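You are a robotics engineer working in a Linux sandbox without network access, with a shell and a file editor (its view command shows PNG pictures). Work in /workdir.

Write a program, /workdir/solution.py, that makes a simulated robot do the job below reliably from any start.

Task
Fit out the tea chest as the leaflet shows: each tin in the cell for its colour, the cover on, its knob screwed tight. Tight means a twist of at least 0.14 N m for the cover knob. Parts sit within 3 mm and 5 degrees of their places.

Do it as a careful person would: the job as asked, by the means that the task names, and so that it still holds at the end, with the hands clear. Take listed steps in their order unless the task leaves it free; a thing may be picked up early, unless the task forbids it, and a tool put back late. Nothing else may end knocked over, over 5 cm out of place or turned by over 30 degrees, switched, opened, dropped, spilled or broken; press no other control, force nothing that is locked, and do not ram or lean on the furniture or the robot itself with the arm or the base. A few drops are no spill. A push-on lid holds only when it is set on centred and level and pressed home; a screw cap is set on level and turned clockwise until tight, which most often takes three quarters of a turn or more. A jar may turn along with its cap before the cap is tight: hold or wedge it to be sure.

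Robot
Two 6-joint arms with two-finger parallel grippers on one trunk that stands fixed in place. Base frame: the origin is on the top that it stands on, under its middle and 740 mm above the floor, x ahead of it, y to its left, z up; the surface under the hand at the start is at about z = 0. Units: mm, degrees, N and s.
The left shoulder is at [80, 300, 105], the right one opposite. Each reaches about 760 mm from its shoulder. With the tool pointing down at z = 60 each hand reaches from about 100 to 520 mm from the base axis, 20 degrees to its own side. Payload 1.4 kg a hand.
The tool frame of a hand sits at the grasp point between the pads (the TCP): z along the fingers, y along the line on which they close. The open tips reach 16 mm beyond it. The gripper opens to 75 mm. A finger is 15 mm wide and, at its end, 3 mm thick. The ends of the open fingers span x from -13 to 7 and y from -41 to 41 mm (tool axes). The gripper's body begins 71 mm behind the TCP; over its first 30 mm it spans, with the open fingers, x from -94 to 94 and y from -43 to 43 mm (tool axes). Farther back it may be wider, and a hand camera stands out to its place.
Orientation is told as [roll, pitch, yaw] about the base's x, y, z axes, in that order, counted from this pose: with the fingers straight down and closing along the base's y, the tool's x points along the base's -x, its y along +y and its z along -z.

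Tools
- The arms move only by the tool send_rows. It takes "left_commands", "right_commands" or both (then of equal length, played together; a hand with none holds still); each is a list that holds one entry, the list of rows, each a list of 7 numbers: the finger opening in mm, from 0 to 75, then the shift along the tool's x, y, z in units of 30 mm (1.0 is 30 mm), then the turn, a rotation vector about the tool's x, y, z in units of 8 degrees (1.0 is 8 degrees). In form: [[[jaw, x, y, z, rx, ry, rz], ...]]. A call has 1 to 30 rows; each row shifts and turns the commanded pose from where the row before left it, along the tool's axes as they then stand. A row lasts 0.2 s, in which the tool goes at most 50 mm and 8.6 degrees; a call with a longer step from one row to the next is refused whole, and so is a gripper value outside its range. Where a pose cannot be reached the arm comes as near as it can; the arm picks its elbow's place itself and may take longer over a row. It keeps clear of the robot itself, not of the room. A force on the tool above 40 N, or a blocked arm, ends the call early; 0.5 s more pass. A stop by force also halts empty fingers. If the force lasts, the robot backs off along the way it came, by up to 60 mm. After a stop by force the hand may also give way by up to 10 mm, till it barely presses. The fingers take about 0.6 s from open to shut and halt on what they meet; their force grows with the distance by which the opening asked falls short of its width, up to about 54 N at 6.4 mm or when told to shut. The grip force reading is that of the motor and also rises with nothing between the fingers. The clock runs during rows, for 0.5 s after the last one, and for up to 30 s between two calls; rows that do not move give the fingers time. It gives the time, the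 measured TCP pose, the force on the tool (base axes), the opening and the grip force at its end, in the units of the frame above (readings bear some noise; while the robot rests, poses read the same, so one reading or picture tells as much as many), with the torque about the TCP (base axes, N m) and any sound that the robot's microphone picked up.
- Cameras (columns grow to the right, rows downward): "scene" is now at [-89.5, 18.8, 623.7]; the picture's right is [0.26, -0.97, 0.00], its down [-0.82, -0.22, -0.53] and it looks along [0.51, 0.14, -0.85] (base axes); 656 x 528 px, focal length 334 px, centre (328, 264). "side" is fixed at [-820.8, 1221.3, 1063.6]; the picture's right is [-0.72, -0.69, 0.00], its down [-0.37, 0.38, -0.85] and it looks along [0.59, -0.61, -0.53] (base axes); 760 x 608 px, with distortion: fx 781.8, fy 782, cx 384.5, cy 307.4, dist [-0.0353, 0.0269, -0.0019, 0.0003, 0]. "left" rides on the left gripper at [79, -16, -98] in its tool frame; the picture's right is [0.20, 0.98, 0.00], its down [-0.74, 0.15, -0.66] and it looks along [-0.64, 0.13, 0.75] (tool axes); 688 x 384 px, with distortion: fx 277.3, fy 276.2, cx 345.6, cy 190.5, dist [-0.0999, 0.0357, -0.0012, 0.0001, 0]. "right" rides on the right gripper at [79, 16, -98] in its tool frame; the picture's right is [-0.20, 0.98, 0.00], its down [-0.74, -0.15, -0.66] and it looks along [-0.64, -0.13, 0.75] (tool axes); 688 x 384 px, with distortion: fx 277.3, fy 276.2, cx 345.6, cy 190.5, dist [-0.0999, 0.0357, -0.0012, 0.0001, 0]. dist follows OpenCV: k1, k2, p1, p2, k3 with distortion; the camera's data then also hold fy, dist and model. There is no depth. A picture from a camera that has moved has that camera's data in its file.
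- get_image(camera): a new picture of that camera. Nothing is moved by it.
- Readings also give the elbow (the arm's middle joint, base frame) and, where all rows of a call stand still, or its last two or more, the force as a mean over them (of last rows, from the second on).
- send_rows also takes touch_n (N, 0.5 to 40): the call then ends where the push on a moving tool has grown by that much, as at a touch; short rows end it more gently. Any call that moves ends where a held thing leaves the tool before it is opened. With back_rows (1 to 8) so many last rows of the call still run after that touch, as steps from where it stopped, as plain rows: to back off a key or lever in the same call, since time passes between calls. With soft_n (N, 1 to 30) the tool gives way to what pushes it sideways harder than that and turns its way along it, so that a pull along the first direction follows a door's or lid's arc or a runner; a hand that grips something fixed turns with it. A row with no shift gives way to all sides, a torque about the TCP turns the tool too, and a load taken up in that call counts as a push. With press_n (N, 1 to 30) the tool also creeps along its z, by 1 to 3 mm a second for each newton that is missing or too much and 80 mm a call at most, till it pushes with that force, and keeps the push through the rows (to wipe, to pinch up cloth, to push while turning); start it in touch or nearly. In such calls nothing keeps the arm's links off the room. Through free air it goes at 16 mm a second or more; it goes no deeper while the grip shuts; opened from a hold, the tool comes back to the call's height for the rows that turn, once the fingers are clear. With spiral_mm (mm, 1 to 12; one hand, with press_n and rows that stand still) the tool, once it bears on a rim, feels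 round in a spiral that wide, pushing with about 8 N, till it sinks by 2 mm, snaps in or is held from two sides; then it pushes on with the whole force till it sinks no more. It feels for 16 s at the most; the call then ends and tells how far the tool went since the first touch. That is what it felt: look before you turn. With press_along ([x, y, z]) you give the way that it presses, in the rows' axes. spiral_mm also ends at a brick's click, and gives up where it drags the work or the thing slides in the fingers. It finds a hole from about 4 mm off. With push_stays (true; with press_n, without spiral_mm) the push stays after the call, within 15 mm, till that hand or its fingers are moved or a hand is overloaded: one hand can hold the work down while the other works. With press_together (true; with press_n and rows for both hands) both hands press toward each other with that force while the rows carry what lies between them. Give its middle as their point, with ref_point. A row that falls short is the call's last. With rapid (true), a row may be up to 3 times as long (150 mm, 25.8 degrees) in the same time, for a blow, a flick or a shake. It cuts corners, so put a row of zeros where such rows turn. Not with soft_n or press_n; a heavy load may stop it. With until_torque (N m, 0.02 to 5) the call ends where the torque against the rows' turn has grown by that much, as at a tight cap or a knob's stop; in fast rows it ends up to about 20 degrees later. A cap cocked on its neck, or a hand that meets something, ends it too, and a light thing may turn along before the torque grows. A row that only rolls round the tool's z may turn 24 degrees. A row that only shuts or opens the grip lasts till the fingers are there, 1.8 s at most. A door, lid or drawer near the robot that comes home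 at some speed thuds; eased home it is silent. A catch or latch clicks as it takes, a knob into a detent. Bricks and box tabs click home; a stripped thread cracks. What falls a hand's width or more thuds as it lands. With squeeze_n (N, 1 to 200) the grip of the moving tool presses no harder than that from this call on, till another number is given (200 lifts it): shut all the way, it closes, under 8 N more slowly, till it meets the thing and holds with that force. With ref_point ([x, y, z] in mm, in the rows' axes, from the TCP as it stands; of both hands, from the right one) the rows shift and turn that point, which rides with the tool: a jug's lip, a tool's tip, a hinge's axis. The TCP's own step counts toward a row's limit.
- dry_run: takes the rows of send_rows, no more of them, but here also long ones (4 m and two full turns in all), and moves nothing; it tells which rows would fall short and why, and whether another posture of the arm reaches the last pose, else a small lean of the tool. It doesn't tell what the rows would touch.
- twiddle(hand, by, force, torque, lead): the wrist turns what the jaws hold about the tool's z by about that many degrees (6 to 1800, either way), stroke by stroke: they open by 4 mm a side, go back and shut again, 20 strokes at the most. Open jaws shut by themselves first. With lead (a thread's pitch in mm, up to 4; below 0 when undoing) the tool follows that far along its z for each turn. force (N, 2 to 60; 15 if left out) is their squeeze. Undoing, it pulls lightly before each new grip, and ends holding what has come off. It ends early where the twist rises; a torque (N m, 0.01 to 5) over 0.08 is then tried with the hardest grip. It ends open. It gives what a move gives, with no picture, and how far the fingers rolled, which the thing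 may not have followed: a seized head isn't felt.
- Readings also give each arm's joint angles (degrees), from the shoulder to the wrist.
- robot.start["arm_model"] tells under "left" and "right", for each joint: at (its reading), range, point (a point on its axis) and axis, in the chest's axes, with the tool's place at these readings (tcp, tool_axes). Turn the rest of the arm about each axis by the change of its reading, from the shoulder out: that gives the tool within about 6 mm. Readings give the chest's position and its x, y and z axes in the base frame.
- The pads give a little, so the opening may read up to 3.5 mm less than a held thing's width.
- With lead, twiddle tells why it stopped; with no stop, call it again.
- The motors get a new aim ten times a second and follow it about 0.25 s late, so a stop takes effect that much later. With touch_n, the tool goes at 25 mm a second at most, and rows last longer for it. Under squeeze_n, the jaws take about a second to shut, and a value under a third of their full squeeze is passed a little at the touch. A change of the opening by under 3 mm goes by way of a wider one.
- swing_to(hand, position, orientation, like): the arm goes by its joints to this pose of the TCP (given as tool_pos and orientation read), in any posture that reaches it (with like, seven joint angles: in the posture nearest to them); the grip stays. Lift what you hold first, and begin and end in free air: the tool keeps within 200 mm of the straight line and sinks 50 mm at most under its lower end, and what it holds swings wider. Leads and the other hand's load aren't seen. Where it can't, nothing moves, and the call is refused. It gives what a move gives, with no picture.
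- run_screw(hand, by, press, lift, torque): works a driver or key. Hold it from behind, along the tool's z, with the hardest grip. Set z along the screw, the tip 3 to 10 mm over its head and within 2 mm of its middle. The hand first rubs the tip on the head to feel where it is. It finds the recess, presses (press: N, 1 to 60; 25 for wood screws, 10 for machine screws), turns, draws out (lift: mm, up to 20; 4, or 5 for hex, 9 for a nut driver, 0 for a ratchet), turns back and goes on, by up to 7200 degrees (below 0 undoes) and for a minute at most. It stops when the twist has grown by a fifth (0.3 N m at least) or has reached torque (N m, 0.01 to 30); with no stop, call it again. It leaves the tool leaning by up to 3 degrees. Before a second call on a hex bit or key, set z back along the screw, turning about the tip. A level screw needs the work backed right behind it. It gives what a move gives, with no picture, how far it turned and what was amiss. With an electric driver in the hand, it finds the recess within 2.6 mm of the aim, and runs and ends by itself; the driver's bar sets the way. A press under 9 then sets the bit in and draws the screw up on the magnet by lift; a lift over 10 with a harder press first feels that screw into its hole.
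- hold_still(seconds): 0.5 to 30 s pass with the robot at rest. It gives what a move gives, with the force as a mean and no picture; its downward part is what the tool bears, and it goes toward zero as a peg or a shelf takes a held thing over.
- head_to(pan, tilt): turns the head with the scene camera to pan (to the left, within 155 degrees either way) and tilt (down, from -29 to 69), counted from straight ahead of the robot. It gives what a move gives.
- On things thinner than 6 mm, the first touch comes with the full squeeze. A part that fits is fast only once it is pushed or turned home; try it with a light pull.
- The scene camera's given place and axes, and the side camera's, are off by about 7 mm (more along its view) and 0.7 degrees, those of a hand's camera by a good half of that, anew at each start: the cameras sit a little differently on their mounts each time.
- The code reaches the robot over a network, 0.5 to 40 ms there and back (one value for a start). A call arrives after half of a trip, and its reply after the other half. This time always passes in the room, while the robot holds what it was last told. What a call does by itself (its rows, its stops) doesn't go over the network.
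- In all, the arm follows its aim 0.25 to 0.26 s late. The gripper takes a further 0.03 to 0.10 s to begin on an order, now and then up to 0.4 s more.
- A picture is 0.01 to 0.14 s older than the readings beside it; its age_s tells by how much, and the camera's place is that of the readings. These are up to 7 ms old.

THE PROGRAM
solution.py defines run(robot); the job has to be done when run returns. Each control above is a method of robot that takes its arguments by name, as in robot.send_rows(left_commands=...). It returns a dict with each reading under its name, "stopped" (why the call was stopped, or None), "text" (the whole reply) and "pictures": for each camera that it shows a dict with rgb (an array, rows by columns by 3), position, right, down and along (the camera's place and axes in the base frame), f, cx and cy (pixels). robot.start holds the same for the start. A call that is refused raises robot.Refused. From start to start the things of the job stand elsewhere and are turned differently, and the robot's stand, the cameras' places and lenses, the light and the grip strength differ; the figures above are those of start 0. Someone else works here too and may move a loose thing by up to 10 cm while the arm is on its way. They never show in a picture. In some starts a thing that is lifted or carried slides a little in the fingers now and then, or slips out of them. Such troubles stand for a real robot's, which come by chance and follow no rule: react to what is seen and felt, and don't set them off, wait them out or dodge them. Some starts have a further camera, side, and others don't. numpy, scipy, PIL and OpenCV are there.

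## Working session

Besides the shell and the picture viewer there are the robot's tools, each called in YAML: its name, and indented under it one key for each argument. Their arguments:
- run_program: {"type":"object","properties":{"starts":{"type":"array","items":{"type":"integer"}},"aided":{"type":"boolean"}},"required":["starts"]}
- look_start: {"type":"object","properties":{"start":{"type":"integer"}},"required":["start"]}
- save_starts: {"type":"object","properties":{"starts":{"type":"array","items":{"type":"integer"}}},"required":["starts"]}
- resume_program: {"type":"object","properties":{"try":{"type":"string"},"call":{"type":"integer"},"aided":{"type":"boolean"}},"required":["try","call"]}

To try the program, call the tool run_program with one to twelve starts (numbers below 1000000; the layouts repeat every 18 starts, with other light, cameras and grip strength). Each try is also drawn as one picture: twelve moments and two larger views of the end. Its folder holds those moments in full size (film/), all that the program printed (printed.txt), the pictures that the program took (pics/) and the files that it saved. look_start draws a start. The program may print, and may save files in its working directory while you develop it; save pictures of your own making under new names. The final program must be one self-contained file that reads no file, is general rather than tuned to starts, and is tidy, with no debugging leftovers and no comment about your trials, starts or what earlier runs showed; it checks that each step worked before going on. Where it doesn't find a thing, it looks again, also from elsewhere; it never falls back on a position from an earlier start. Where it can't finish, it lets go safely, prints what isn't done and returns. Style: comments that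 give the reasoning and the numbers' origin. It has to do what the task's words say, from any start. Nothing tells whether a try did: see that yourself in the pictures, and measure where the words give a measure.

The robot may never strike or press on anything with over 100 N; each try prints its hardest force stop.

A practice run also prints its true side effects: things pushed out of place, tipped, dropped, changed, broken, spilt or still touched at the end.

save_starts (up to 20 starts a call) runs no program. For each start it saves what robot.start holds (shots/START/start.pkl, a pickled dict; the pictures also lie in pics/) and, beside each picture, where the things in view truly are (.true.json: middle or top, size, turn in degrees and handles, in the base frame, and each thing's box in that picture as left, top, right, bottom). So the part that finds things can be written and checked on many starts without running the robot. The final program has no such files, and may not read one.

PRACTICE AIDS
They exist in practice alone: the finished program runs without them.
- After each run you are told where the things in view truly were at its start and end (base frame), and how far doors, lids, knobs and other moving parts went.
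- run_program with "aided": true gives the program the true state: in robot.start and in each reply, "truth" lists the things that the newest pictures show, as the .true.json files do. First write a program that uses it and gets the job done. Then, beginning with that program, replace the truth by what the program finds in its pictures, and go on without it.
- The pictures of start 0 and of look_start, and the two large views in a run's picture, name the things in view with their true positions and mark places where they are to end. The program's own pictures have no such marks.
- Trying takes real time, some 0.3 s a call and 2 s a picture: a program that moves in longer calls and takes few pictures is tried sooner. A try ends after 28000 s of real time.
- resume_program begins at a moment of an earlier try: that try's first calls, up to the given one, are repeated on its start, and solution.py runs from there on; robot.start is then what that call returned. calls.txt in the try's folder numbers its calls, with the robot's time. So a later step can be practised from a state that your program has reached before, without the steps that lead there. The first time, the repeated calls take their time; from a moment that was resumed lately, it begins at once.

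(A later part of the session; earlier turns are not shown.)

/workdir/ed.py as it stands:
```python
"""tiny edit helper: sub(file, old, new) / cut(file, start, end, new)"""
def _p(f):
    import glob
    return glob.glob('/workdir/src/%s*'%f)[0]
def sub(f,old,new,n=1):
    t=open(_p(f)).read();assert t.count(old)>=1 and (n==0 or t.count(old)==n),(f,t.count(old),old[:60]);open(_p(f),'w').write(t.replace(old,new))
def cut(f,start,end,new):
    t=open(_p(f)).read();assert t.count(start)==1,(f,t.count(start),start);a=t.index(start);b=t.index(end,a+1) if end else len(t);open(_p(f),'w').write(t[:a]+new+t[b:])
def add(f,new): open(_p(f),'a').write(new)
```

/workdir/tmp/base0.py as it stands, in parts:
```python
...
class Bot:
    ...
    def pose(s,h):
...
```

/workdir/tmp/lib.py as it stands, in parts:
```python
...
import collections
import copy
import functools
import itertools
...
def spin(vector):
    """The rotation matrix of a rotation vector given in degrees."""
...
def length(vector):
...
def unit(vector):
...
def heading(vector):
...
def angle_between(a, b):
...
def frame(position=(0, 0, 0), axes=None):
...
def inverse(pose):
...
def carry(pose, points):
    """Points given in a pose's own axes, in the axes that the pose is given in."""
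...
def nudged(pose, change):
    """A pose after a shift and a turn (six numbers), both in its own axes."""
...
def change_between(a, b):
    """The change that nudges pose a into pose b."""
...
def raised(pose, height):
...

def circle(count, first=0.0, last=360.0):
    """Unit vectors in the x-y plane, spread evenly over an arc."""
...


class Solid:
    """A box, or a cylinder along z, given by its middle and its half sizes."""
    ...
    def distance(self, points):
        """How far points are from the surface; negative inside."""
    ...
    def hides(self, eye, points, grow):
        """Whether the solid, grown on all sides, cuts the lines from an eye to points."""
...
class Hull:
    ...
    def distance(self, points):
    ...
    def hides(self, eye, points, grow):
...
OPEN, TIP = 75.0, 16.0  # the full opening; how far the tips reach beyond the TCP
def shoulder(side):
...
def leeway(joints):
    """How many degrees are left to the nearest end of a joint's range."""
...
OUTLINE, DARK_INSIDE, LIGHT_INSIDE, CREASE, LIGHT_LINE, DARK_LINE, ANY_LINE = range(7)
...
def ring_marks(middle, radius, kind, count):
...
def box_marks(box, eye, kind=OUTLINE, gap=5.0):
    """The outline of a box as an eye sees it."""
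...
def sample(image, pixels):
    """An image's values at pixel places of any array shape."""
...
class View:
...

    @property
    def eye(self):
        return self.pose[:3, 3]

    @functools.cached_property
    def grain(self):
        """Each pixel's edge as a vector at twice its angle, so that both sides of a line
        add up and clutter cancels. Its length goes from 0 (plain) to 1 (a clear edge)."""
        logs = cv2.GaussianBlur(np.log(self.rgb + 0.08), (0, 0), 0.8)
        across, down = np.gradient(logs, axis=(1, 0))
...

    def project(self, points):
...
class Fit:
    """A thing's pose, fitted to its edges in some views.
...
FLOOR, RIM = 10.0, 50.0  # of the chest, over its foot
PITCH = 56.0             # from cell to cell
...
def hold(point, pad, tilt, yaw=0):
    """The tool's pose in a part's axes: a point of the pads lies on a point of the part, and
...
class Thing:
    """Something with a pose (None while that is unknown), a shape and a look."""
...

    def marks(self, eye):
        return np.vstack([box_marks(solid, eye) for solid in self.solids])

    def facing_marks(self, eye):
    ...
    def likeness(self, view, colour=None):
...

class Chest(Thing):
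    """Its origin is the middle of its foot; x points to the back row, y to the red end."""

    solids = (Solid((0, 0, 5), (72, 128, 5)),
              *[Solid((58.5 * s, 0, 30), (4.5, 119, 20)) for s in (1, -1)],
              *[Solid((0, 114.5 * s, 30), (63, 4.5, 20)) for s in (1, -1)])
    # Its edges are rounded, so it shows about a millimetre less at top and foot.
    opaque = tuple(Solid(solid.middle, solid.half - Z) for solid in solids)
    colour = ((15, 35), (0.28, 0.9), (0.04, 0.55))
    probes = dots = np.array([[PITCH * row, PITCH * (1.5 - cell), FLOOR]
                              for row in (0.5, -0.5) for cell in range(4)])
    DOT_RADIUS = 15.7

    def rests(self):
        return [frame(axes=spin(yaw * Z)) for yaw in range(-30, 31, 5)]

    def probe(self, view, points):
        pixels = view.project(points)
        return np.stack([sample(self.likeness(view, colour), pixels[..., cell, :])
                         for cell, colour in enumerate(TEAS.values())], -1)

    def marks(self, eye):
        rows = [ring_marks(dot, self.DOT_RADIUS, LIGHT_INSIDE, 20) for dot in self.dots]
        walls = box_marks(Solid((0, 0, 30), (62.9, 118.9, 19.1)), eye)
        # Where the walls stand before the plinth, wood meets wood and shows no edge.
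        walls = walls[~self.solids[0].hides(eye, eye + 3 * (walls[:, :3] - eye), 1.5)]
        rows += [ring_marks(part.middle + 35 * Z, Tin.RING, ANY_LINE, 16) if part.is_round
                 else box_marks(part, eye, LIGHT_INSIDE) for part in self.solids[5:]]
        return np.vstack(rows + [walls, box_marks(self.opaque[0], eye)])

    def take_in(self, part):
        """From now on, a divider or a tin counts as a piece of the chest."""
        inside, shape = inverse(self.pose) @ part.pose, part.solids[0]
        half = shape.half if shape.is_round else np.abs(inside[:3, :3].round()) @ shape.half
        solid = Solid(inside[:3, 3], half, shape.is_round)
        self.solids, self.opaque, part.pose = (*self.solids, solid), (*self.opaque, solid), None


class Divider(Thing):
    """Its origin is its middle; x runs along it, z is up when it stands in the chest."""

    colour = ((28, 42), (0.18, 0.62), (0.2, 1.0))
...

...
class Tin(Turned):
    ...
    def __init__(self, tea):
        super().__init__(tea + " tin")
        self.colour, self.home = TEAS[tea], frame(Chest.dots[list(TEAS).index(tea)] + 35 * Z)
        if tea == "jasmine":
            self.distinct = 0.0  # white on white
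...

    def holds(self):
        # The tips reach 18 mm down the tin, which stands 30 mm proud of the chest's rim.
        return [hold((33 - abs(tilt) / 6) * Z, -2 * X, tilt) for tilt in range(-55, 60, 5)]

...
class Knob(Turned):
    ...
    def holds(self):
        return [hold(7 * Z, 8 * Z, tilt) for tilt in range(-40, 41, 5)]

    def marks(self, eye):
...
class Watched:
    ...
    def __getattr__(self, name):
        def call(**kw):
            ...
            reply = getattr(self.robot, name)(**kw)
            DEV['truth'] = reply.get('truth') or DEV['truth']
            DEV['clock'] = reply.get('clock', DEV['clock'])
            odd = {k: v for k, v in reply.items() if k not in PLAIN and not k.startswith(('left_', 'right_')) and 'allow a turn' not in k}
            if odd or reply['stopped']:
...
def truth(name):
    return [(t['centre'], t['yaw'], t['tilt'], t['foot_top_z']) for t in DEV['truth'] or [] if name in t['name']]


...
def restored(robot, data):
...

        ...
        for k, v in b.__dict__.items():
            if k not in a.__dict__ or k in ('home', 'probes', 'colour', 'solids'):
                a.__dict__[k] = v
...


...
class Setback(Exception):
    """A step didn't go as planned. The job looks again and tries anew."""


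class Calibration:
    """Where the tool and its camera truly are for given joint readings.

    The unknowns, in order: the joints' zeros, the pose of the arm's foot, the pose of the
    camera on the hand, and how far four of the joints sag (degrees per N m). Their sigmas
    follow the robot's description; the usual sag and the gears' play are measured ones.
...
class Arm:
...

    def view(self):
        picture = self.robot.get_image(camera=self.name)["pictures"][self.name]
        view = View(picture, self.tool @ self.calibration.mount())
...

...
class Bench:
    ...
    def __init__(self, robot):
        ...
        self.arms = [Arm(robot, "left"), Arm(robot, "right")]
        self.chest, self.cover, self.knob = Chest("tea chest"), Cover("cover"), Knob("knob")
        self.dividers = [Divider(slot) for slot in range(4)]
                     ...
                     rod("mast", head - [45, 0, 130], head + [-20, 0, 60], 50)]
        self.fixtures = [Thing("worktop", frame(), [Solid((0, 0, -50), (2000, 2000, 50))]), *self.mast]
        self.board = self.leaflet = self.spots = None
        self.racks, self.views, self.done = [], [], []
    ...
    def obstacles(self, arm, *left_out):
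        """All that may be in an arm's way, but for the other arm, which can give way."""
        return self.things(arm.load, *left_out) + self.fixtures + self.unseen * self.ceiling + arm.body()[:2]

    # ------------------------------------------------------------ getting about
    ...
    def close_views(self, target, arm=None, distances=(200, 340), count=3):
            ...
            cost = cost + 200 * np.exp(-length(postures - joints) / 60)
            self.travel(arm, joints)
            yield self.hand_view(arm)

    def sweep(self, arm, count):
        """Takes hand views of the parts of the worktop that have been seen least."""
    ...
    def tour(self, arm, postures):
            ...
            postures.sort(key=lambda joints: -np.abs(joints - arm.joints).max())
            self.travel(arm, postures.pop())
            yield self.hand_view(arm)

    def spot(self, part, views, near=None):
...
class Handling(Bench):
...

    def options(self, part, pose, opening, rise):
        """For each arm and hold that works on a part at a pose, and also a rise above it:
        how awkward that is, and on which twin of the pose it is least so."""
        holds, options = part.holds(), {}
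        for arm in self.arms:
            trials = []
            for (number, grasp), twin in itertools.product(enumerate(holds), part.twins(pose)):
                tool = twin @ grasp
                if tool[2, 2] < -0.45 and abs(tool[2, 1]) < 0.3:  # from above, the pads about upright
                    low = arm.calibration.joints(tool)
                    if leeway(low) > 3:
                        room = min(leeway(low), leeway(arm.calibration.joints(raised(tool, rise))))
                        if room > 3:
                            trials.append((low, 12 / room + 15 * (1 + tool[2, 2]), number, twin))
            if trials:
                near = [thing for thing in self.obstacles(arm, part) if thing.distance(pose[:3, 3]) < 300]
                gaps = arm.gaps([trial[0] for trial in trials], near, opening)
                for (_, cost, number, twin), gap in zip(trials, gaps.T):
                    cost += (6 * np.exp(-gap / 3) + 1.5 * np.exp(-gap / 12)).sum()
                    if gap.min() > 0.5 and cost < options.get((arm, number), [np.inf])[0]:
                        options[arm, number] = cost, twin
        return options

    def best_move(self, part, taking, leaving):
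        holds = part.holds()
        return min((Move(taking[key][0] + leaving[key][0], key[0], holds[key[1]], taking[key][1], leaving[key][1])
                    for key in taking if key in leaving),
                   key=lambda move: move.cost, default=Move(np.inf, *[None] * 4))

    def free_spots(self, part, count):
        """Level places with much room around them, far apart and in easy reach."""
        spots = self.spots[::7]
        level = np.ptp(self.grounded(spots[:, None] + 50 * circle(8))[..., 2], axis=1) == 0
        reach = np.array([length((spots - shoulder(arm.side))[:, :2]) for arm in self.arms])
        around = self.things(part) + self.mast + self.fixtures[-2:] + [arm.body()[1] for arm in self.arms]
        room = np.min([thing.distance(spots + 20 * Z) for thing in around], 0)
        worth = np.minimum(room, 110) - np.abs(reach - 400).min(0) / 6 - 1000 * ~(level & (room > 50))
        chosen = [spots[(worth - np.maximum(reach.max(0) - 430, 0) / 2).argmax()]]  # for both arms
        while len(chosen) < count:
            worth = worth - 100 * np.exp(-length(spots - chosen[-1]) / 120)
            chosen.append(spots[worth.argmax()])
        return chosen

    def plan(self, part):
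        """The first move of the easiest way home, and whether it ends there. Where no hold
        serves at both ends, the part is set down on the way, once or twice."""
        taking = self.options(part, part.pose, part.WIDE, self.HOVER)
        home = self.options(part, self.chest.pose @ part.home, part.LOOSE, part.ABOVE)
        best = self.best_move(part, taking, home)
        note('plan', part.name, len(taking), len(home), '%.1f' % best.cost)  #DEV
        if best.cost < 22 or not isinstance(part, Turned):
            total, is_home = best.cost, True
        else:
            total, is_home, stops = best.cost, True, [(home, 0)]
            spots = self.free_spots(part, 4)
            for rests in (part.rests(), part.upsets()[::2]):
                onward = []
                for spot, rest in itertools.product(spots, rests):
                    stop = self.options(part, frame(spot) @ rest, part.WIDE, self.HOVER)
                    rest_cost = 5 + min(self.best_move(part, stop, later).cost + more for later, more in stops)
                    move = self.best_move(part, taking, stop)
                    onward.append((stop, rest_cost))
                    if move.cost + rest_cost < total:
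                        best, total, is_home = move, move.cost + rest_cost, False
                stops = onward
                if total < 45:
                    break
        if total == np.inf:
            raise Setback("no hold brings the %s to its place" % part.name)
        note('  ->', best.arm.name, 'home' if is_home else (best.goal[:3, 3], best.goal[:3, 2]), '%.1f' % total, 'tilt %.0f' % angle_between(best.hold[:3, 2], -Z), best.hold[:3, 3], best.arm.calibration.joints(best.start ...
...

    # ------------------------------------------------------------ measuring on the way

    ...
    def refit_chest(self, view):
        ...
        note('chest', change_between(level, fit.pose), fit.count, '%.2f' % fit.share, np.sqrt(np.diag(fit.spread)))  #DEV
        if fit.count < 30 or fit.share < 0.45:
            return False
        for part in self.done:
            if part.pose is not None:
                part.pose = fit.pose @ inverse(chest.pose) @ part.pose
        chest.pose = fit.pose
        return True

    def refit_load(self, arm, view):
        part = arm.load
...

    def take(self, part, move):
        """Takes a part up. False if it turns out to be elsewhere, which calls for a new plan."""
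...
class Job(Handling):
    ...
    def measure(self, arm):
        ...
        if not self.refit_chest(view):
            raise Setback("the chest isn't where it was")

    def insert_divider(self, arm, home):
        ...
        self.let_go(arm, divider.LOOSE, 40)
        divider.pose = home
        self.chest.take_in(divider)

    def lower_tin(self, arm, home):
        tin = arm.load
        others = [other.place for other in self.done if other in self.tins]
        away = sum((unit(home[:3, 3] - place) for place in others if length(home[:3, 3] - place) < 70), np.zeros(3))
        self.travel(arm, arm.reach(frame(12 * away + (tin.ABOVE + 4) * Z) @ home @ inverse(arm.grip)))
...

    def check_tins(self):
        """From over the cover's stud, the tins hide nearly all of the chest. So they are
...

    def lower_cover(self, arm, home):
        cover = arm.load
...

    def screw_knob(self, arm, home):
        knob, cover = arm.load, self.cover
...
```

```bash
cd /workdir && cat tmp/p1.py; cat > tmp/x.py <<'EOF'
from ed import *
sub('10','''def circle(count''','''def drawn_off(tool, distance):
    """A tool's pose moved upward in the plane of its pads, the way that it leaves a hold."""
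    return frame(distance * unit(Z - tool[2, 1] * tool[:3, 1])) @ tool


def circle(count''')
cut('40','''        # The tips reach 18 mm down the tin''','''
    def marks(self, eye):
        """Its outline''','''        """By its top, the tips 18 mm down the 30 that stand proud of the chest. A lying tin
        can also be taken by its middle or its foot."""
        tilts = [*range(-55, 60, 5), *range(75, 290, 15)]
        heights = np.interp(tilts, (-55, 0, 55, 90, 180, 270, 305), (24, 33, 24, 0, -30, 0, 24))
        return [hold(height * Z, -2 * X, tilt) for tilt, height in zip(tilts, heights)]
''')
sub('40','''        return [hold(7 * Z, 8 * Z, tilt) for tilt in range(-40, 41, 5)]
''','''        """By its head, or by its stem if that points up."""
        return ([hold(7 * Z, 9 * Z, tilt) for tilt in (*range(-60, 61, 5), -105, -90, -75, 75, 90, 105)]
                + [hold(-10 * Z, 11 * Z, tilt) for tilt in range(120, 241, 5)])
''')
cut('70','''    def options(self''','''    def best_move''','''    def options(self, part, pose, opening, rise):
        """For each arm and hold that works on a part at a pose, and also a rise above it:
        how awkward that is, and on which twin of the pose it is least so."""
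        twins, options = part.twins(pose), {}
        tools = np.array(twins)[None] @ np.array(part.holds())[:, None]
        # The hand comes from above, and its pads lean by 30 degrees at most.
        fair = np.argwhere((tools[..., 2, 2] < -0.45) & (np.abs(tools[..., 2, 1]) < 0.51))
        for arm in self.arms:
            trials = []
            for number, twin in fair:
                tool = tools[number, twin]
                low = arm.calibration.joints(tool)
                if leeway(low) > 3:
                    room = min(leeway(low), leeway(arm.calibration.joints(drawn_off(tool, rise))))
                    if room > 3:
                        cost = 12 / room + 15 * (1 + tool[2, 2]) + 8 * abs(tool[2, 1])
                        trials.append((low, cost, number, twins[twin]))
            if trials:
                near = [thing for thing in self.obstacles(arm, part) if thing.distance(pose[:3, 3]) < 400]
                gaps = arm.gaps([trial[0] for trial in trials], near, opening)
                for (_, cost, number, twin), gap in zip(trials, gaps.T):
                    cost += (6 * np.exp(-gap / 3) + 1.5 * np.exp(-gap / 12)).sum()
                    if gap.min() > 0.5 and cost < options.get((arm, number), [np.inf])[0]:
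                        options[arm, number] = cost, twin
        return options

''')
sub('60','''        return self.things(arm.load, *left_out) + self.fixtures + self.unseen * self.ceiling + arm.body()[:2]
''','''        feet = [piece for one in self.arms for piece in one.body()[:2]]
        return self.things(arm.load, *left_out) + self.fixtures + self.unseen * self.ceiling + feet
''')
cut('70','''    def free_spots''','''    # ------------------------------------------------------------ measuring''','''    def free_spots(self, part, count):
        """Level places in front of the robot with much room around them, far apart and in easy
        reach. The first one suits both arms."""
        spots = self.spots[::7]
        spots = spots[(self.board.distance(spots) < 70) & (spots[:, 0] > 150)]
        level = np.ptp(self.grounded(spots[:, None] + 50 * circle(8))[..., 2], axis=1) == 0
        reach = np.array([length((spots - shoulder(arm.side))[:, :2]) for arm in self.arms])
        around = [thing for thing in self.obstacles(self.arms[0], part) if thing not in (self.worktop, self.board)]
        room = np.min([thing.distance(spots + 20 * Z) for thing in around], 0)
        worth = np.minimum(room, 110) - np.abs(reach - 370).min(0) / 6 - 1000 * ~(level & (room > 45))
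        chosen = [spots[(worth - np.maximum(reach.max(0) - 430, 0) / 2).argmax()]]
        while len(chosen) < count:
            worth = worth - 100 * np.exp(-length(spots - chosen[-1]) / 120)
            chosen.append(spots[worth.argmax()])
        return chosen

    def plan(self, part):
        """The first move of the easiest way home, and whether it ends there. Where no hold
        serves at both ends, the part is set down on the way: upright, or else lying."""
        taking = self.options(part, part.pose, part.WIDE, self.HOVER)
        home = self.options(part, self.chest.pose @ part.home, part.LOOSE, part.ABOVE)
        best = self.best_move(part, taking, home)
        total, is_home, stops = best.cost, True, [(home, 0)]
        note('plan', part.name, len(taking), len(home), '%.1f' % best.cost)  #DEV
        for rests, bearable in ((part.rests(), 20), (part.upsets(), 32)):
            if total < bearable or not isinstance(part, Turned):
                break
            onward = list(stops)
            for spot, rest in itertools.product(self.free_spots(part, 4), rests):
                stop = self.options(part, frame(spot) @ rest, part.WIDE, self.HOVER)
                rest_cost = 5 + min(self.best_move(part, stop, later).cost + more for later, more in onward)
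                move = self.best_move(part, taking, stop)
                stops.append((stop, rest_cost))
                if move.cost + rest_cost < total:
                    best, total, is_home = move, move.cost + rest_cost, False
        if total == np.inf:
            raise Setback("no hold brings the %s to its place" % part.name)
        note('  ->', best.arm.name, 'home' if is_home else (best.goal[:3, 3], best.goal[:3, 2]), '%.1f' % total, 'tilt %.0f' % angle_between(best.hold[:3, 2], -Z), best.hold[:3, 3], best.arm.calibration.joints(best.start @ best.hold).round(), best.arm.calibration.joints(best.goal @ best.hold).round())  #DEV
        return best, is_home

''')
sub('60','''        self.fixtures = [Thing("worktop", frame(), [Solid((0, 0, -50), (2000, 2000, 50))]), *self.mast]
''','''        self.worktop = Thing("worktop", frame(), [Solid((0, 0, -50), (2000, 2000, 50))])
        self.fixtures = [self.worktop, *self.mast]
''')
EOF
PYTHONPATH=. python3 tmp/x.py; ./build.py lib
```

```text
from off import *
from lay import Y0
import sys
def setup(s):
    job=Job(Fake(s));job.chest.pose=frame([338,Y0[s],8]);job.place_fixtures();job.unseen=[]
    for p in job.parts:
        if p in job.dividers:
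            k=job.dividers.index(p);p.pose=frame([[478,338,293,248][k],Y0[s]+300*(k>0),27],spin(90*Z));continue
        T=true_of(s,p,job)
        c,t,y=T[0]
        p.pose=frame(c,spin((y+90)*Z)) if p is job.cover else frame(c,spin((y+FLIP)*Z)@spin((t if t>45 else 0)*Y))
    return job
FLIP=0
if __name__=='__main__':
  for s in map(int,sys.argv[1:]):
    job=setup(s);row=[];t0=time.time();note('START',s)
    for p in job.parts:
        try:
            m,h=job.plan(p);row.append('%s%d:%.0f%s'%(m.arm.name[0],angle_between(m.hold[:3,2],-Z)+.5,m.cost,'' if h else '>%d,%d,t%d'%(*m.goal[:2,3],angle_between(m.goal[:3,2],Z))))
        except Setback as e: row.append('FAIL')
        if p in job.dividers: job.racks.append(Thing('rack',p.pose,p.rails));job.chest.take_in(p);p.pose=None
        else: p.pose=job.chest.pose@p.home
    print(s,Y0[s],' '.join(row),'%.0fs'%(time.time()-t0),flush=True)
```

```bash
cd /workdir && cat > tmp/x.py <<'EOF'
from ed import *
cut('40','class Chest(Thing):','\n\nclass Divider','''class Chest(Thing):
    """Its origin is the middle of its foot; x points to the back row, y to the red end.
    Once a divider or a tin is in, it counts as a piece of the chest."""

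    PLINTH = Solid((0, 0, 5), (72, 128, 5))
    WALLS = (*[Solid((58.5 * s, 0, 30), (4.5, 119, 20)) for s in (1, -1)],
             *[Solid((0, 114.5 * s, 30), (63, 4.5, 20)) for s in (1, -1)])
    # Its edges are rounded, so it shows about a millimetre less at top and foot.
    SHOWN = tuple(Solid(solid.middle, solid.half - Z) for solid in (PLINTH, *WALLS))
    # Each cell's floor has a dot of its tea's colour.
    DOTS = np.array([[PITCH * row, PITCH * (1.5 - cell), FLOOR] for row in (0.5, -0.5) for cell in range(4)])
    DOT_RADIUS = 15.7
    colour = ((15, 35), (0.28, 0.9), (0.04, 0.55))

    def __init__(self):
        super().__init__("tea chest")
        self.contents, self.probes = {}, self.DOTS.copy()

    @property
    def solids(self):
        return (self.PLINTH, *self.WALLS, *self.contents.values())

    @property
    def opaque(self):
        return (*self.SHOWN, *self.contents.values())

    def rests(self):
        return [frame(axes=spin(yaw * Z)) for yaw in range(-30, 31, 5)]

    def probe(self, view, points):
        pixels = view.project(points)
        return np.stack([sample(self.likeness(view, colour), pixels[..., cell, :])
                         for cell, colour in enumerate(TEAS.values())], -1)

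    def marks(self, eye):
        rows = [ring_marks(dot, self.DOT_RADIUS, LIGHT_INSIDE, 20) for dot in self.DOTS]
        rows += [ring_marks(piece.middle + 35 * Z, Tin.RING, ANY_LINE, 16) if piece.is_round
                 else box_marks(piece, eye, LIGHT_INSIDE) for piece in self.contents.values()]
        walls = box_marks(Solid((0, 0, 30), (62.9, 118.9, 19.1)), eye)
        # Where the walls stand before the plinth, wood meets wood and shows no edge.
        walls = walls[~self.PLINTH.hides(eye, eye + 3 * (walls[:, :3] - eye), 1.5)]
        return np.vstack(rows + [walls, box_marks(self.SHOWN[0], eye)])

    def take_in(self, part):
        shape, place = part.solids[0], carry(inverse(self.pose), part.place)
        if shape.is_round:  # a tin has 2 mm of play in its cell; a divider has hardly any
            self.contents[part] = Solid((*place[:2], part.home[2, 3]), shape.half, is_round=True)
            self.probes[part.cell, 2] = FLOOR + 70
        else:
            self.contents[part] = Solid(part.home[:3, 3], np.abs(part.home[:3, :3]) @ shape.half)
        part.pose = None

    def single_out(self, part):
        part.pose = self.pose @ frame(self.contents.pop(part).middle, part.home[:3, :3])
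''')
sub('40','''        self.colour, self.home = TEAS[tea], frame(Chest.dots[list(TEAS).index(tea)] + 35 * Z)
''','''        self.colour, self.cell = TEAS[tea], list(TEAS).index(tea)
        self.home = frame(Chest.DOTS[self.cell] + 35 * Z)
''')
sub('60','Chest("tea chest")','Chest()')
sub('50','''    """A step didn't go as planned. The job looks again and tries anew."""
''','''    """A step didn't go as planned. The job looks again and tries anew."""


class Missing(Setback):
    def __init__(self, thing):
        super().__init__("the %s isn't where it was expected" % thing.name)
        self.thing = thing
''')
sub('60','''            self.travel(arm, postures.pop())
            yield self.hand_view(arm)
''','''            with contextlib.suppress(Setback):  # one view fewer does no harm
                self.travel(arm, postures.pop())
                yield self.hand_view(arm)
''')
sub('60','''            self.travel(arm, joints)
            yield self.hand_view(arm)

    def sweep''','''            yield from self.tour(arm, [joints])

    def sweep''')
sub('00','import copy\n','import contextlib\nimport copy\n')
# planner with the present hold
sub('70','''    def options(self, part, pose, opening, rise):''','''    @property
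    def holder(self):
        return next((arm for arm in self.arms if arm.load), None)

    def holds(self, part):
        """The holds on a part; if it is in a hand, first the one that it has now."""
        return ([inverse(self.holder.grip)] if self.holder else []) + part.holds()

    def options(self, part, pose, opening, rise):''')
sub('70','np.array(part.holds())[:, None]','np.array(self.holds(part))[:, None]')
sub('70','''        holds = part.holds()
''','''        holds = self.holds(part)
''')
sub('70','''        taking = self.options(part, part.pose, part.WIDE, self.HOVER)
        home =''','''        taking = ({(self.holder, 0): (0, part.pose)} if self.holder
                  else self.options(part, part.pose, part.WIDE, self.HOVER))
        home =''')
cut('70','''        if fit.count < 30 or fit.share < 0.45:''','''    def refit_load''','''        if fit.count < 30 or fit.share < 0.45:
            return False
        chest.pose = fit.pose
        return True

''')
cut('70','''    def take(self''',None,'''    def check_neighbours(self, part, view):
        """Someone may have moved a thing next to the part, and so perhaps under the hand."""
        for other in self.parts:
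            if other.pose is not None and other is not part and other.distance(part.place) < 170:
                fit = Fit(other, [view], other.pose, other.DOUBT, self.things(other))
                note('   neighbour', other.name, '%.2f %.2f' % (fit.exposed, fit.merit)) if fit.exposed > 0.4 and fit.merit < 0.4 else 0  #DEV
                if fit.exposed > 0.7 and fit.merit < 0.1:
                    raise Missing(other)

    def take(self, part, move):
        """Looks at a part from close by, grips it and lifts it."""
        arm, part.pose = move.arm, move.start
        hover = arm.reach(drawn_off(part.pose @ move.hold, self.HOVER))
        # The wider the fingers are open, the less of the part they hide.
        openings = np.linspace(OPEN, part.WIDE, 5)
        gaps = [arm.clearances([hover], self.obstacles(arm, part), opening)[0] for opening in openings]
        arm.jaw = openings[np.minimum(gaps, 14).argmax()]
        self.travel(arm, arm.lifted(hover, 20))
        for _ in range(3):
            expected = part.pose
            arm.glide(drawn_off(part.pose @ move.hold, self.HOVER))
            view = self.hand_view(arm)
            if not self.refit(part, view):
                raise Missing(part)
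            if part.is_near(part.pose, expected, 4, 4):
                break
        self.check_neighbours(part, view)
        arm.jaw, tool = part.WIDE, part.pose @ move.hold
        arm.settle(drawn_off(tool, self.HOVER - 15), TIP * Z, 2.0)
        arm.glide(tool, 40)
        miss = change_between(tool, arm.tool)
        note('at hold', miss)  #DEV
        if length(miss[:3]) > 6:
            raise Setback("the fingers don't get round the %s" % part.name)
        if length(miss[[0, 2]]) > 1.5:
            arm.settle(tool, TIP * Z, 1.0)
        before = arm.tool
        arm.set_jaw(0)
        note('gripped', arm.opening, change_between(before, arm.tool))  #DEV
        if arm.is_empty:
            raise Missing(part)
        # Closing centres the part between the pads, and leaves it as it was along them.
        along = change_between(before, tool) * [1, 0, 1, 0, 1, 0]
        arm.bear(part, nudged(np.eye(4), along) @ inverse(move.hold))
        if part in self.dividers and part.rails:
            self.racks.append(Thing("rack", part.pose, part.rails))
            part.rails = []
        arm.glide(drawn_off(arm.tool, self.HOVER - 8), 50)

    def let_go(self, arm, opening, rise):
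        """Takes the strain off the arm, so that it doesn't spring, opens and draws off."""
        arm.relax()
        arm.bear(None)
        arm.set_jaw(opening)
        arm.glide(drawn_off(arm.tool, rise), 50)

    def set_down(self, arm, goal):
        part = arm.load
        self.travel(arm, arm.reach(drawn_off(goal @ inverse(arm.grip), self.HOVER - 8)))
        self.refit_load(arm, self.hand_view(arm))
        tool = goal @ inverse(arm.grip)
        arm.glide(raised(tool, 6))
        arm.push([raised(tool, -7)], 4)
        self.let_go(arm, part.WIDE, self.HOVER)
''')
sub('50','''    def view(self):
''','''    @property
    def is_empty(self):
        """Whether the fingers have shut on nothing. The thinnest part reads 3 mm."""
        return self.opening < 1.5

    def view(self):
''')
sub('80','''        divider.pose = home
        self.chest.take_in(divider)
''','')
sub('80','''            raise Setback("the chest isn't where it was")''','''            raise Missing(self.chest)''')
sub('80','''        others = [other.place for other in self.done if other in self.tins]
''','''        others = [carry(self.chest.pose, other.home[:3, 3]) for other in self.done if other in self.tins]
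''')
cut('80','''    def check_tins''','''    def lower_cover''','''    def measure_tins(self):
        """From over the cover's stud, the tins hide nearly all of the chest. So they are
        measured in it once more, from the side, and their lids then stand in for it."""
        chest, places = self.chest, collections.defaultdict(list)
        for view in self.close_views(chest.place + 60 * Z, distances=(200, 280)):
            if self.refit_chest(view):
                for tin in self.tins:
                    chest.single_out(tin)
                    self.refit(tin, view, [0.5, 0.5, 0.3, 0.1, 0.1, 1])
                    places[tin].append(carry(inverse(chest.pose), tin.place))
                    tin.pose = chest.pose @ frame(np.median(places[tin], 0))
                    chest.take_in(tin)

''')
cut('80','''    def screw_knob''',None,'''    def lower_knob(self, arm, home):
        """Sets the knob on the stud and gives it a first turn, so that it stays there."""
        knob = arm.load
        self.travel(arm, arm.reach(raised(home @ inverse(arm.grip), knob.ABOVE)))
        for _ in range(4):
            view = self.hand_view(arm)
            if not self.refit_load(arm, view):
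                raise Missing(knob)
            self.refit(self.cover, view, 0.6)
            home = knob.twin_like(self.seat(), home)
            tool = home @ inverse(arm.grip)
            arm.settle(raised(tool, 17), carry(arm.grip, -16 * Z), 0.6)
            arm.push([raised(tool, 10), raised(tool, -2)], 4)
            miss = change_between(home, knob.pose)
            note('   knob', miss, arm.force)  #DEV
            if miss[2] < 9.5 and length(miss[:2]) < 3.5:
                break
            arm.glide(raised(tool, knob.ABOVE - 8))
        else:
            raise Setback("the knob doesn't go over the stud")
        tools = self.stroke(arm, raised(home, 2), inverse(arm.grip), 0)
        arm.push(tools, 2)
        self.let_go(arm, knob.LOOSE, 25)

    def seat(self):
        return self.cover.pose @ inverse(self.cover.home) @ self.knob.home

    def stroke(self, arm, seat, grasp, widest=80):
        """The tool's poses for as long a clockwise turn about the stud as the arm can make."""
        obstacles = self.obstacles(arm, self.knob)

        def is_free(tool):
            joints = arm.calibration.joints(tool)
            return (min(leeway(joints), leeway(arm.calibration.joints(raised(tool, 30)))) > 2
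                    and arm.clearances([joints], obstacles, self.knob.LOOSE)[0] > 3)

        def sweep(yaws):
            return list(itertools.takewhile(is_free, (seat @ frame(axes=spin(yaw * Z)) @ grasp for yaw in yaws)))

        return sweep(range(8, widest + 1, 8))[::-1] + [seat @ grasp] + sweep(range(-8, -81, -8))

    def screw_knob(self):
        """Runs the knob down its six turns of thread, and then tightens it."""
        knob, seat = self.knob, self.seat()
        arm = min(self.arms, key=lambda one: length(seat[:3, 3] - carry(one.calibration.foot(), shoulder(one.side))))
        seat = frame(seat[:3, 3] + 2 * Z, spin(heading(shoulder(arm.side) - seat[:3, 3]) * Z))
        grasp = max((hold(7 * Z, 6 * Z, tilt) for tilt in range(0, 31, 5)),
                    key=lambda one: len(self.stroke(arm, seat, one)))
        tools = self.stroke(arm, seat, grasp)
        note('screw', arm.name, len(tools), angle_between(grasp[:3, 2], -Z), arm.reach(tools[0]), arm.reach(tools[-1]))  #DEV
        arm.jaw = knob.WIDE
        self.travel(arm, arm.reach(raised(seat @ grasp, 30)))
        if self.refit(knob, self.hand_view(arm)):
            seat[:2, 3] = knob.place[:2]
            tools = self.stroke(arm, seat, grasp)
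        arm.glide(seat @ grasp)
        back = tools[len(tools) // 2::-1]
        for _ in range(math.ceil(3300 / (8 * len(tools)))):
            arm.move([arm.reach(tool) for tool in back], 200)
            arm.set_jaw(0, squeeze_n=20)
            arm.push(tools[1:], 1)
            twist, back = arm.moment[2], tools[::-1]
            note('   stroke', twist, '%.2f' % (arm.aim - arm.joints)[5], arm.opening, change_between(tools[-1], arm.tool))  #DEV
            if arm.is_empty:
                raise Missing(knob)
            arm.set_jaw(knob.LOOSE, squeeze_n=200)
            if twist > 0.15 or 8 * (len(tools) - 1) * (_ + 1) > 2160:
                arm.move([arm.reach(tool) for tool in back[:len(back) // 2]], 200)
                if self.tighten(arm, seat, grasp):
                    arm.glide(raised(arm.tool, 30), 50)
                    return
                back = tools[len(tools) // 2::-1]
        raise Setback("the knob doesn't get tight")

    def tighten(self, arm, seat, grasp):
        arm.settle(seat @ grasp, 0 * Z, 1.5)
        arm.set_jaw(0)
        twists = []
        for yaw in np.arange(-1.5, -30, -1.5):
            arm.push([seat @ frame(axes=spin(yaw * Z)) @ grasp], 2)
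            twists.append(arm.moment[2])
            if twists[-1] > 0.4 or len(twists) > 4 and max(twists) < 0.17:
                break
        note('   tighten', np.array(twists))  #DEV
        arm.relax()
        arm.set_jaw(self.knob.LOOSE)
        return twists[-1] > 0.4 or np.median(twists) > 0.24

    def confirm(self, part, view):
        """Checks in a picture that a part, now let go, sits at its place."""
        if part is self.knob:
            home = raised(self.seat(), 3)
        else:
            self.refit_chest(view)
            home = self.chest.pose @ part.home
        part.pose = home = part.twin_like(home, part.pose)
        seen = self.refit(part, view)
        note('confirm', part.name, seen, change_between(home, part.pose))  #DEV

    def bring(self, part):
        for _ in range(5):
            move, is_home = self.plan(part)
            if not self.holder:
                self.take(part, move)
                checkpoint(self, 'held ' + part.name)  #DEV
            if is_home:
                put = {Divider: self.insert_divider, Tin: self.lower_tin, Cover: self.lower_cover,
                       Knob: self.lower_knob}[type(part)]
                put(move.arm, move.goal)
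                return self.confirm(part, self.hand_view(move.arm))
            self.set_down(move.arm, move.goal)
        raise Setback("the %s doesn't come into a hold that takes it to its place" % part.name)

    def recover(self, thing):
        """Gets the hands out of whatever they were at, and learns anew where a thing is."""
        for arm in self.arms:
            if arm.load and arm.is_empty:
                arm.bear(None)
            if not arm.load and arm.jaw == 0:
                arm.set_jaw(min(arm.opening + 10, OPEN), squeeze_n=200)
            if arm.tool[2, 3] < 170:
                arm.move([arm.lifted(arm.joints, height) for height in (15, 30, 45)], 50)
        checkpoint(self, 'recover')  #DEV
        arm = self.holder
        if arm and arm.load is thing:
            self.refit_load(arm, self.hand_view(arm))
        elif thing.pose is None:
            self.find([thing])
        else:
            self.find_again(thing)
        if thing.pose is None:
            raise Missing(thing)

    def persist(self, step, part):
        """Does a step, and after each setback looks again and begins it anew."""
        doubted = part if part.pose is None else None
        for tries_left in range(7, -1, -1):
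            try:
                if doubted:
                    self.recover(doubted)
                return step()
            except Setback as setback:
                note('SETBACK', setback, truth(part.name))  #DEV
                doubted = getattr(setback, "thing", part)
                if not tries_left:
                    raise

    def fit(self, part):
        if part is self.cover:
            self.measure_tins()
        self.persist(lambda: self.bring(part), part)
        if part is self.knob:
            checkpoint(self, 'on stud')  #DEV
            self.persist(self.screw_knob, part)
        elif part is not self.cover:
            self.chest.take_in(part)
        self.done.append(part)
        checkpoint(self, part.name)  #DEV
''')
sub('45','''    return [(t['centre'], t['yaw'], t['tilt'], t['foot_top_z']) for t in DEV['truth'] or [] if name in t['name']]
''','''    name = {'cover': 'chest cover', 'tea chest': 'tea chest'}.get(name, name.split()[0])
    return [(t['centre'], t['yaw'], t['tilt']) for t in DEV['truth'] or [] if name in t['name']]


def watch_truth(reply):
    for t in reply.get('truth') or []:
        if 'short' not in t['name']:
            last = DEV.setdefault('last', {}).get(t['name'])
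            DEV['last'][t['name']] = t['centre']
            job = DEV.get('job')
            handled = [p.name.split()[0] for p in getattr(job, 'handled', [])]
            if last is not None and length(np.subtract(last, t['centre'])) > 5 and {'chest cover': 'cover', 'cover knob': 'knob'}.get(t['name'], t['name'].split()[0]) not in handled:
                note('TRUTH moved', t['name'], last, t['centre'], t['yaw'], t['tilt'])
    for arm in getattr(DEV.get('job'), 'arms', []):
        if arm.load:
            DEV['job'].handled = [arm.load]
''')
sub('45','''            DEV['truth'] = reply.get('truth') or DEV['truth']
''','''            DEV['truth'] = reply.get('truth') or DEV['truth']
            watch_truth(reply)
''')
sub('45',"k in ('home', 'probes', 'colour', 'solids')","k in ('home', 'colour', 'solids')")
EOF
PYTHONPATH=. python3 tmp/x.py; sed -i "s/job.chest.take_in(p);p.pose=None/job.chest.take_in(p)/; s/else: p.pose=job.chest.pose@p.home/else:\n            p.pose=job.chest.pose@p.home\n            if p in job.tins: job.chest.take_in(p)/; s/^FLIP=0/FLIP=int(os.environ.get('FLIP',0))/" tmp/p1.py; cat > tmp/e1.py <<'EOF'
def run(robot):
    def steps(job):
        for p in job.parts:
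            if p not in job.done:
                job.fit(p)
        for arm in job.arms:
            job.rest(arm)
    drive(robot, steps)
EOF
./build.py tmp/e1.py; cd tmp; rm -f log.txt; export OMP_NUM_THREADS=1; (python3 p1.py 1 2 5 8 11 15 16 0 > p1a.txt 2>&1 &  FLIP=180 python3 p1.py 1 2 5 8 11 15 16 3 > p1b.txt 2>&1; wait); cat p1a.txt; echo; cat p1b.txt
```

```text
1 115 l5:3 l5:5 l5:3 l5:3 r40:11 l5:3 r20:5 l15:4 r75:11>424,-231,t90 r40:14 r20:10 r40:14 l20:4 l10:4 27s
2 -185 r5:3 r10:6 r10:4 r10:3 r15:3 r5:3 r45:14>160,-659,t0 r5:3 r20:4 r45:13>180,-651,t0 r15:6 r15:6 r35:8 r10:3 20s
5 15 l15:4 l5:3 l5:3 l10:4 r25:6 l15:4 r15:4 r10:3 r45:14 r15:9 r10:11 r15:6 l20:4 l135:23>152,-59,t90 45s
8 -85 r5:3 l10:4 l15:5 r20:6 r10:6 r10:3 r10:3 r45:14 r10:3 r90:11>312,-571,t90 r15:6 r15:7 l30:6 r15:4 32s
11 -35 r10:4 l5:3 l10:4 l15:6 r15:4 r15:4 r10:3 r10:3 l45:14 r15:7 r15:6 r15:6 l25:5 r15:4 17s
15 15 l10:5 l5:5 l5:3 l10:4 l15:4 l45:12>308,513,t0 r15:4 r50:15 l10:3 r15:9 r15:7 r15:6 l20:4 l15:5 20s
16 115 l10:3 l5:4 l5:3 l5:3 r40:11 l10:3 r20:5 l15:4 r35:10 r40:14 l45:12>252,613,t0 r20:9 l20:4 l10:3 21s
0 215 l5:3 l5:5 l5:3 l5:3 l5:3 l5:3 l10:4 l10:3 l20:5 l40:15 l5:5 l5:4 l20:4 l10:3 24s

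1 115 l5:3 l5:5 l5:3 l5:3 r40:11 l5:3 r20:5 l15:4 r105:20>424,-231,t90 r40:14 r20:10 r40:14 l20:4 l10:4 31s
2 -185 r5:3 r10:6 r10:4 r10:3 r15:3 r5:3 r90:4>160,-659,t90 r5:3 r20:4 r90:5>180,-651,t90 r15:6 r15:6 r35:8 r10:3 48s
5 15 l15:4 l5:3 l5:3 l10:4 r25:6 l15:4 r15:4 r10:3 r90:5>152,-59,t90 r15:9 r10:11 r15:6 l20:4 l135:23>152,-59,t90 67s
8 -85 r5:3 l10:4 l15:5 r20:6 r10:6 r10:3 r10:3 r90:6>312,-571,t90 r10:3 r90:11>156,-51,t90 r15:6 r15:7 l30:6 r15:4 45s
11 -35 r10:4 l5:3 l10:4 l15:6 r15:4 r15:4 r10:3 r10:3 r45:16 r15:7 r15:6 r15:6 l25:5 r15:4 21s
15 15 l10:5 l5:5 l5:3 l10:4 l15:4 r90:4>268,-483,t90 r15:4 r90:5>380,-259,t90 l10:3 r15:9 r15:7 r15:6 l20:4 l15:5 39s
16 115 l10:3 l5:4 l5:3 l5:3 r40:11 l10:3 r20:5 l15:4 r35:10 r40:14 r45:12>156,-47,t0 r20:9 l20:4 l10:3 24s
3 215 l5:3 l5:3 l5:3 l5:3 l35:9 l10:3 l10:3 l15:4 l5:2 l25:8 r40:13 l0:5 l20:4 l10:4 18s
```

run_program:
  starts: [18,19,20,21,23,24,25,26]
  aided: true

```text
start 18: the simulator could not run this start; take another

start 19: the simulator could not run this start; take another

start 20: the simulator could not run this start; take another

start 21: the simulator could not run this start; take another

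start 23: the simulator could not run this start; take another

start 24: the simulator could not run this start; take another

start 25: the program ran to its end; ended at 1172 s after 719 calls; force stops 0; side effects: none; picture: runs/020_start25/film.png
truly, at the start (base frame, mm): long divider middle [478.0, 15.0, 27.0], turned -90.0 degrees; short divider middle [248.0, 315.0, 27.0], turned -90.0 degrees; short divider middle [293.0, 315.0, 27.0], turned -90.0 degrees; short divider middle [338.0, 315.0, 27.0], turned -90.0 degrees; breakfast tea tin middle [353.0, -386.0, 43.0], turned 114.0 degrees; ginger tea tin middle [374.0, -164.0, 43.0], turned 45.0 degrees; lemon tea tin middle [299.0, -180.0, 43.0], turned 180.0 degrees; mint tea tin middle [454.0, -171.0, 43.0], turned 18.0 degrees; jasmine tea tin middle [454.0, -336.0, 43.0], turned -77.0 degrees; earl grey tea tin middle [179.0, -145.0, 39.0], turned 60.0 degrees; berry tea tin middle [65.0, -70.0, 35.0], turned 5.0 degrees; chest cover middle [443.0, 307.0, 56.0], turned -90.0 degrees; cover knob middle [115.0, 28.0, 16.0], turned -32.0 degrees; prep board middle [363.0, 15.0, 11.0], turned -90.0 degrees; tea chest middle [338.0, 15.0, 33.0], turned -90.0 degrees; leaflet middle [633.0, 15.0, 133.0], turned -90.0 degrees
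truly, at the end (base frame, mm): long divider middle [337.0, 15.0, 37.0], turned -90.0 degrees; short divider middle [338.0, -41.0, 37.0], turned -180.0 degrees; short divider middle [338.0, 71.0, 37.0], turned 180.0 degrees; short divider middle [338.0, 15.0, 37.0], turned 180.0 degrees; breakfast tea tin middle [367.0, 100.0, 53.0], turned 161.0 degrees; ginger tea tin middle [366.0, 43.0, 53.0], turned 104.0 degrees; lemon tea tin middle [366.0, -12.0, 53.0], turned -174.0 degrees; mint tea tin middle [367.0, -68.0, 53.0], turned 34.0 degrees; jasmine tea tin middle [310.0, 99.0, 53.0], turned -52.0 degrees; earl grey tea tin middle [309.0, 45.0, 53.0], turned 117.0 degrees; berry tea tin middle [308.0, -11.0, 53.0], turned 63.0 degrees; assam tea tin middle [138.0, -377.0, 35.0], turned 40.0 degrees; chest cover middle [443.0, 307.0, 56.0], turned -90.0 degrees; cover knob middle [115.0, 28.0, 16.0], turned -32.0 degrees; tea chest middle [338.0, 15.0, 33.0], turned -90.0 degrees; prep board middle [363.0, 15.0, 11.0], turned -90.0 degrees

start 26: the simulator could not run this start; take another
```

```bash
cd /workdir; cat > sm <<'EOF'
#!/bin/bash
# sm first last : short account of runs
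for n in $(seq -f %03g $1 ${2:-$1}); do d=$(ls -d /workdir/runs/${n}_*); echo "== $(basename $d): $(grep CHECKPOINT $d/log.txt | grep -v 'held\|recover' | tail -1 | cut -d' ' -f1,2,4,5)"
grep -E "SETBACK|TRUTH|REPLY|Error|Setback:|Missing:|Refused|confirm.*False|NOT DONE" $d/log.txt | sed 's/  */ /g; s/\.0\b//g; s/; the commanded pose is now the measured one//; s/REPLY send_rows stopped.*heard/heard/; s/, .stopped in.*//' | cut -c1-${W:-150} | head -${H:-14}; done
EOF
chmod +x sm; ./sm 20 27
```

```text
== : 
== : 
== : 
== : 
== : 
== : 
== : 
== : basename: extra operand ‘/workdir/runs/020_start20’
Try 'basename --help' for more information.
grep: /workdir/runs/020_start18: Is a directory
grep: /workdir/runs/020_start19: Is a directory
grep: /workdir/runs/020_start20: Is a directory
grep: /workdir/runs/020_start21: Is a directory
grep: /workdir/runs/020_start23: Is a directory
grep: /workdir/runs/020_start24: Is a directory
grep: /workdir/runs/020_start25: Is a directory
grep: /workdir/runs/020_start18: Is a directory
grep: /workdir/runs/020_start19: Is a directory
grep: /workdir/runs/020_start20: Is a directory
grep: /workdir/runs/020_start21: Is a directory
grep: /workdir/runs/020_start23: Is a directory
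grep: /workdir/runs/020_start24: Is a directory
grep: /workdir/runs/020_start25: Is a directory
ls: cannot access '/workdir/runs/021_*': No such file or directory
basename: missing operand
Try 'basename --help' for more information.
grep: /log.txt: No such file or directory
grep: /log.txt: No such file or directory
ls: cannot access '/workdir/runs/022_*': No such file or directory
basename: missing operand
Try 'basename --help' for more information.
grep: /log.txt: No such file or directory
grep: /log.txt: No such file or directory
ls: cannot access '/workdir/runs/023_*': No such file or directory
basename: missing operand
Try 'basename --help' for more information.
grep: /log.txt: No such file or directory
grep: /log.txt: No such file or directory
ls: cannot access '/workdir/runs/024_*': No such file or directory
basename: missing operand
Try 'basename --help' for more information.
grep: /log.txt: No such file or directory
grep: /log.txt: No such file or directory
ls: cannot access '/workdir/runs/025_*': No such file or directory
basename: missing operand
Try 'basename --help' for more information.
grep: /log.txt: No such file or directory
grep: /log.txt: No such file or directory
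ls: cannot access '/workdir/runs/026_*': No such file or directory
basename: missing operand
Try 'basename --help' for more information.
grep: /log.txt: No such file or directory
grep: /log.txt: No such file or directory
ls: cannot access '/workdir/runs/027_*': No such file or directory
basename: missing operand
Try 'basename --help' for more information.
grep: /log.txt: No such file or directory
grep: /log.txt: No such file or directory
```

```bash
cd /workdir && cat > sm <<'EOF'
#!/bin/bash
# sm run : short account of a batch
for d in /workdir/runs/$1*; do echo "== $(basename $d): $(grep -s CHECKPOINT $d/log.txt | grep -v 'held\|recover' | tail -1 | cut -d' ' -f1,2,4,5)"
grep -sE "SETBACK|TRUTH|REPLY|Error|Setback:|Missing:|Refused|confirm.*False|NOT DONE" $d/log.txt | sed 's/  */ /g; s/\.0\b//g; s/; the commanded pose is now the measured one//; s/REPLY send_rows stopped.*heard/heard/; s/, .stopped in.*//' | cut -c1-${W:-150} | head -${H:-14}; done
EOF
for d in runs/020*; do echo $d $(ls $d | wc -l) $(du -sm $d | cut -f1)MB $(ls $d/pics 2>/dev/null| wc -l) $(stat -c %y $d | cut -c12-19) $(ls -t $d/pics 2>/dev/null | head -1); done; ls runs/020_start18; ./sm 020_start25; tail -1 runs/020_start25/log.txt; free -m; df -h /workdir /tmp | cat; du -sh runs
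```

```text
runs/020_start18 39 15MB 76 05:26:16 000_left.json
runs/020_start19 39 16MB 76 05:25:46 000_left.json
runs/020_start20 39 16MB 76 05:26:16 000_left.json
runs/020_start21 39 16MB 76 05:36:44 000_left.json
runs/020_start23 39 16MB 76 05:25:44 000_left.json
runs/020_start24 40 16MB 78 05:25:55 000_left.json
runs/020_start25 183 86MB 298 05:53:28 000_left.json
runs/020_start26 37 17MB 74 05:26:20 000_left.json
log.txt
moves.txt
pics
printed.txt
solution.py
v005.pkl
v008.pkl
v013.pkl
v016.pkl
v019.pkl
v022.pkl
v025.pkl
v028.pkl
v031.pkl
v034.pkl
v037.pkl
v041.pkl
v044.pkl
v047.pkl
v050.pkl
v053.pkl
v056.pkl
v059.pkl
v062.pkl
v065.pkl
v068.pkl
v070.pkl
v073.pkl
v076.pkl
v079.pkl
v082.pkl
v085.pkl
v088.pkl
v091.pkl
v094.pkl
v097.pkl
v101.pkl
v104.pkl
v107.pkl
== 020_start25: [440 642] berry tin
[117 167] TRUTH moved long divider [478, 15, 27] [479, 15, 55] -90 0
[142 201] confirm long divider False [0. 0. 0. 0. 0. 0.]
[259 369] TRUTH moved breakfast tea tin [353, -386, 43] [353, -387, 72] 114 0
[280 405] TRUTH moved ginger tea tin [374, -164, 43] [372, -165, 71] 45 0
[300 431] confirm ginger tin False [0. 0. 0. 0. 0. 0.]
[308 446] TRUTH moved lemon tea tin [298, -180, 43] [298, -180, 73] -180 1
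[328 474] TRUTH moved mint tea tin [453, -171, 43] [453, -171, 72] 18 0
[341 490] TRUTH moved jasmine tea tin [454, -336, 43] [426, -264, 43] -62 0
[342 496] TRUTH moved jasmine tea tin [426, -264, 43] [420, -251, 43] -60 0
[344 498] SETBACK the jasmine tin isn't where it was expected [([420, -251, 43], -60, 0)]
[362 525] TRUTH moved jasmine tea tin [420, -250, 43] [423, -250, 74] -60 0
[379 562] REPLY send_rows None {'left hand out of reach, approached as far as the arm can': 'row 27 (row 27: the arm would meet the other arm; short b
[390 573] TRUTH moved earl grey tea tin [178, -146, 39] [185, -146, 68] 61 12
[422 618] TRUTH moved berry tea tin [65, -70, 35] [65, -73, 66] 6 1
[719 1172] END real 1797 cpu 309
               total        used        free      shared  buff/cache   available
Mem:            3984         352        3580          13         272        3632
Swap:              0           0           0
Filesystem      Size  Used Avail Use% Mounted on
/dev/vda        252G  2.3G   79G   3% /
/dev/vda        252G  2.3G   79G   3% /
762M	runs
```

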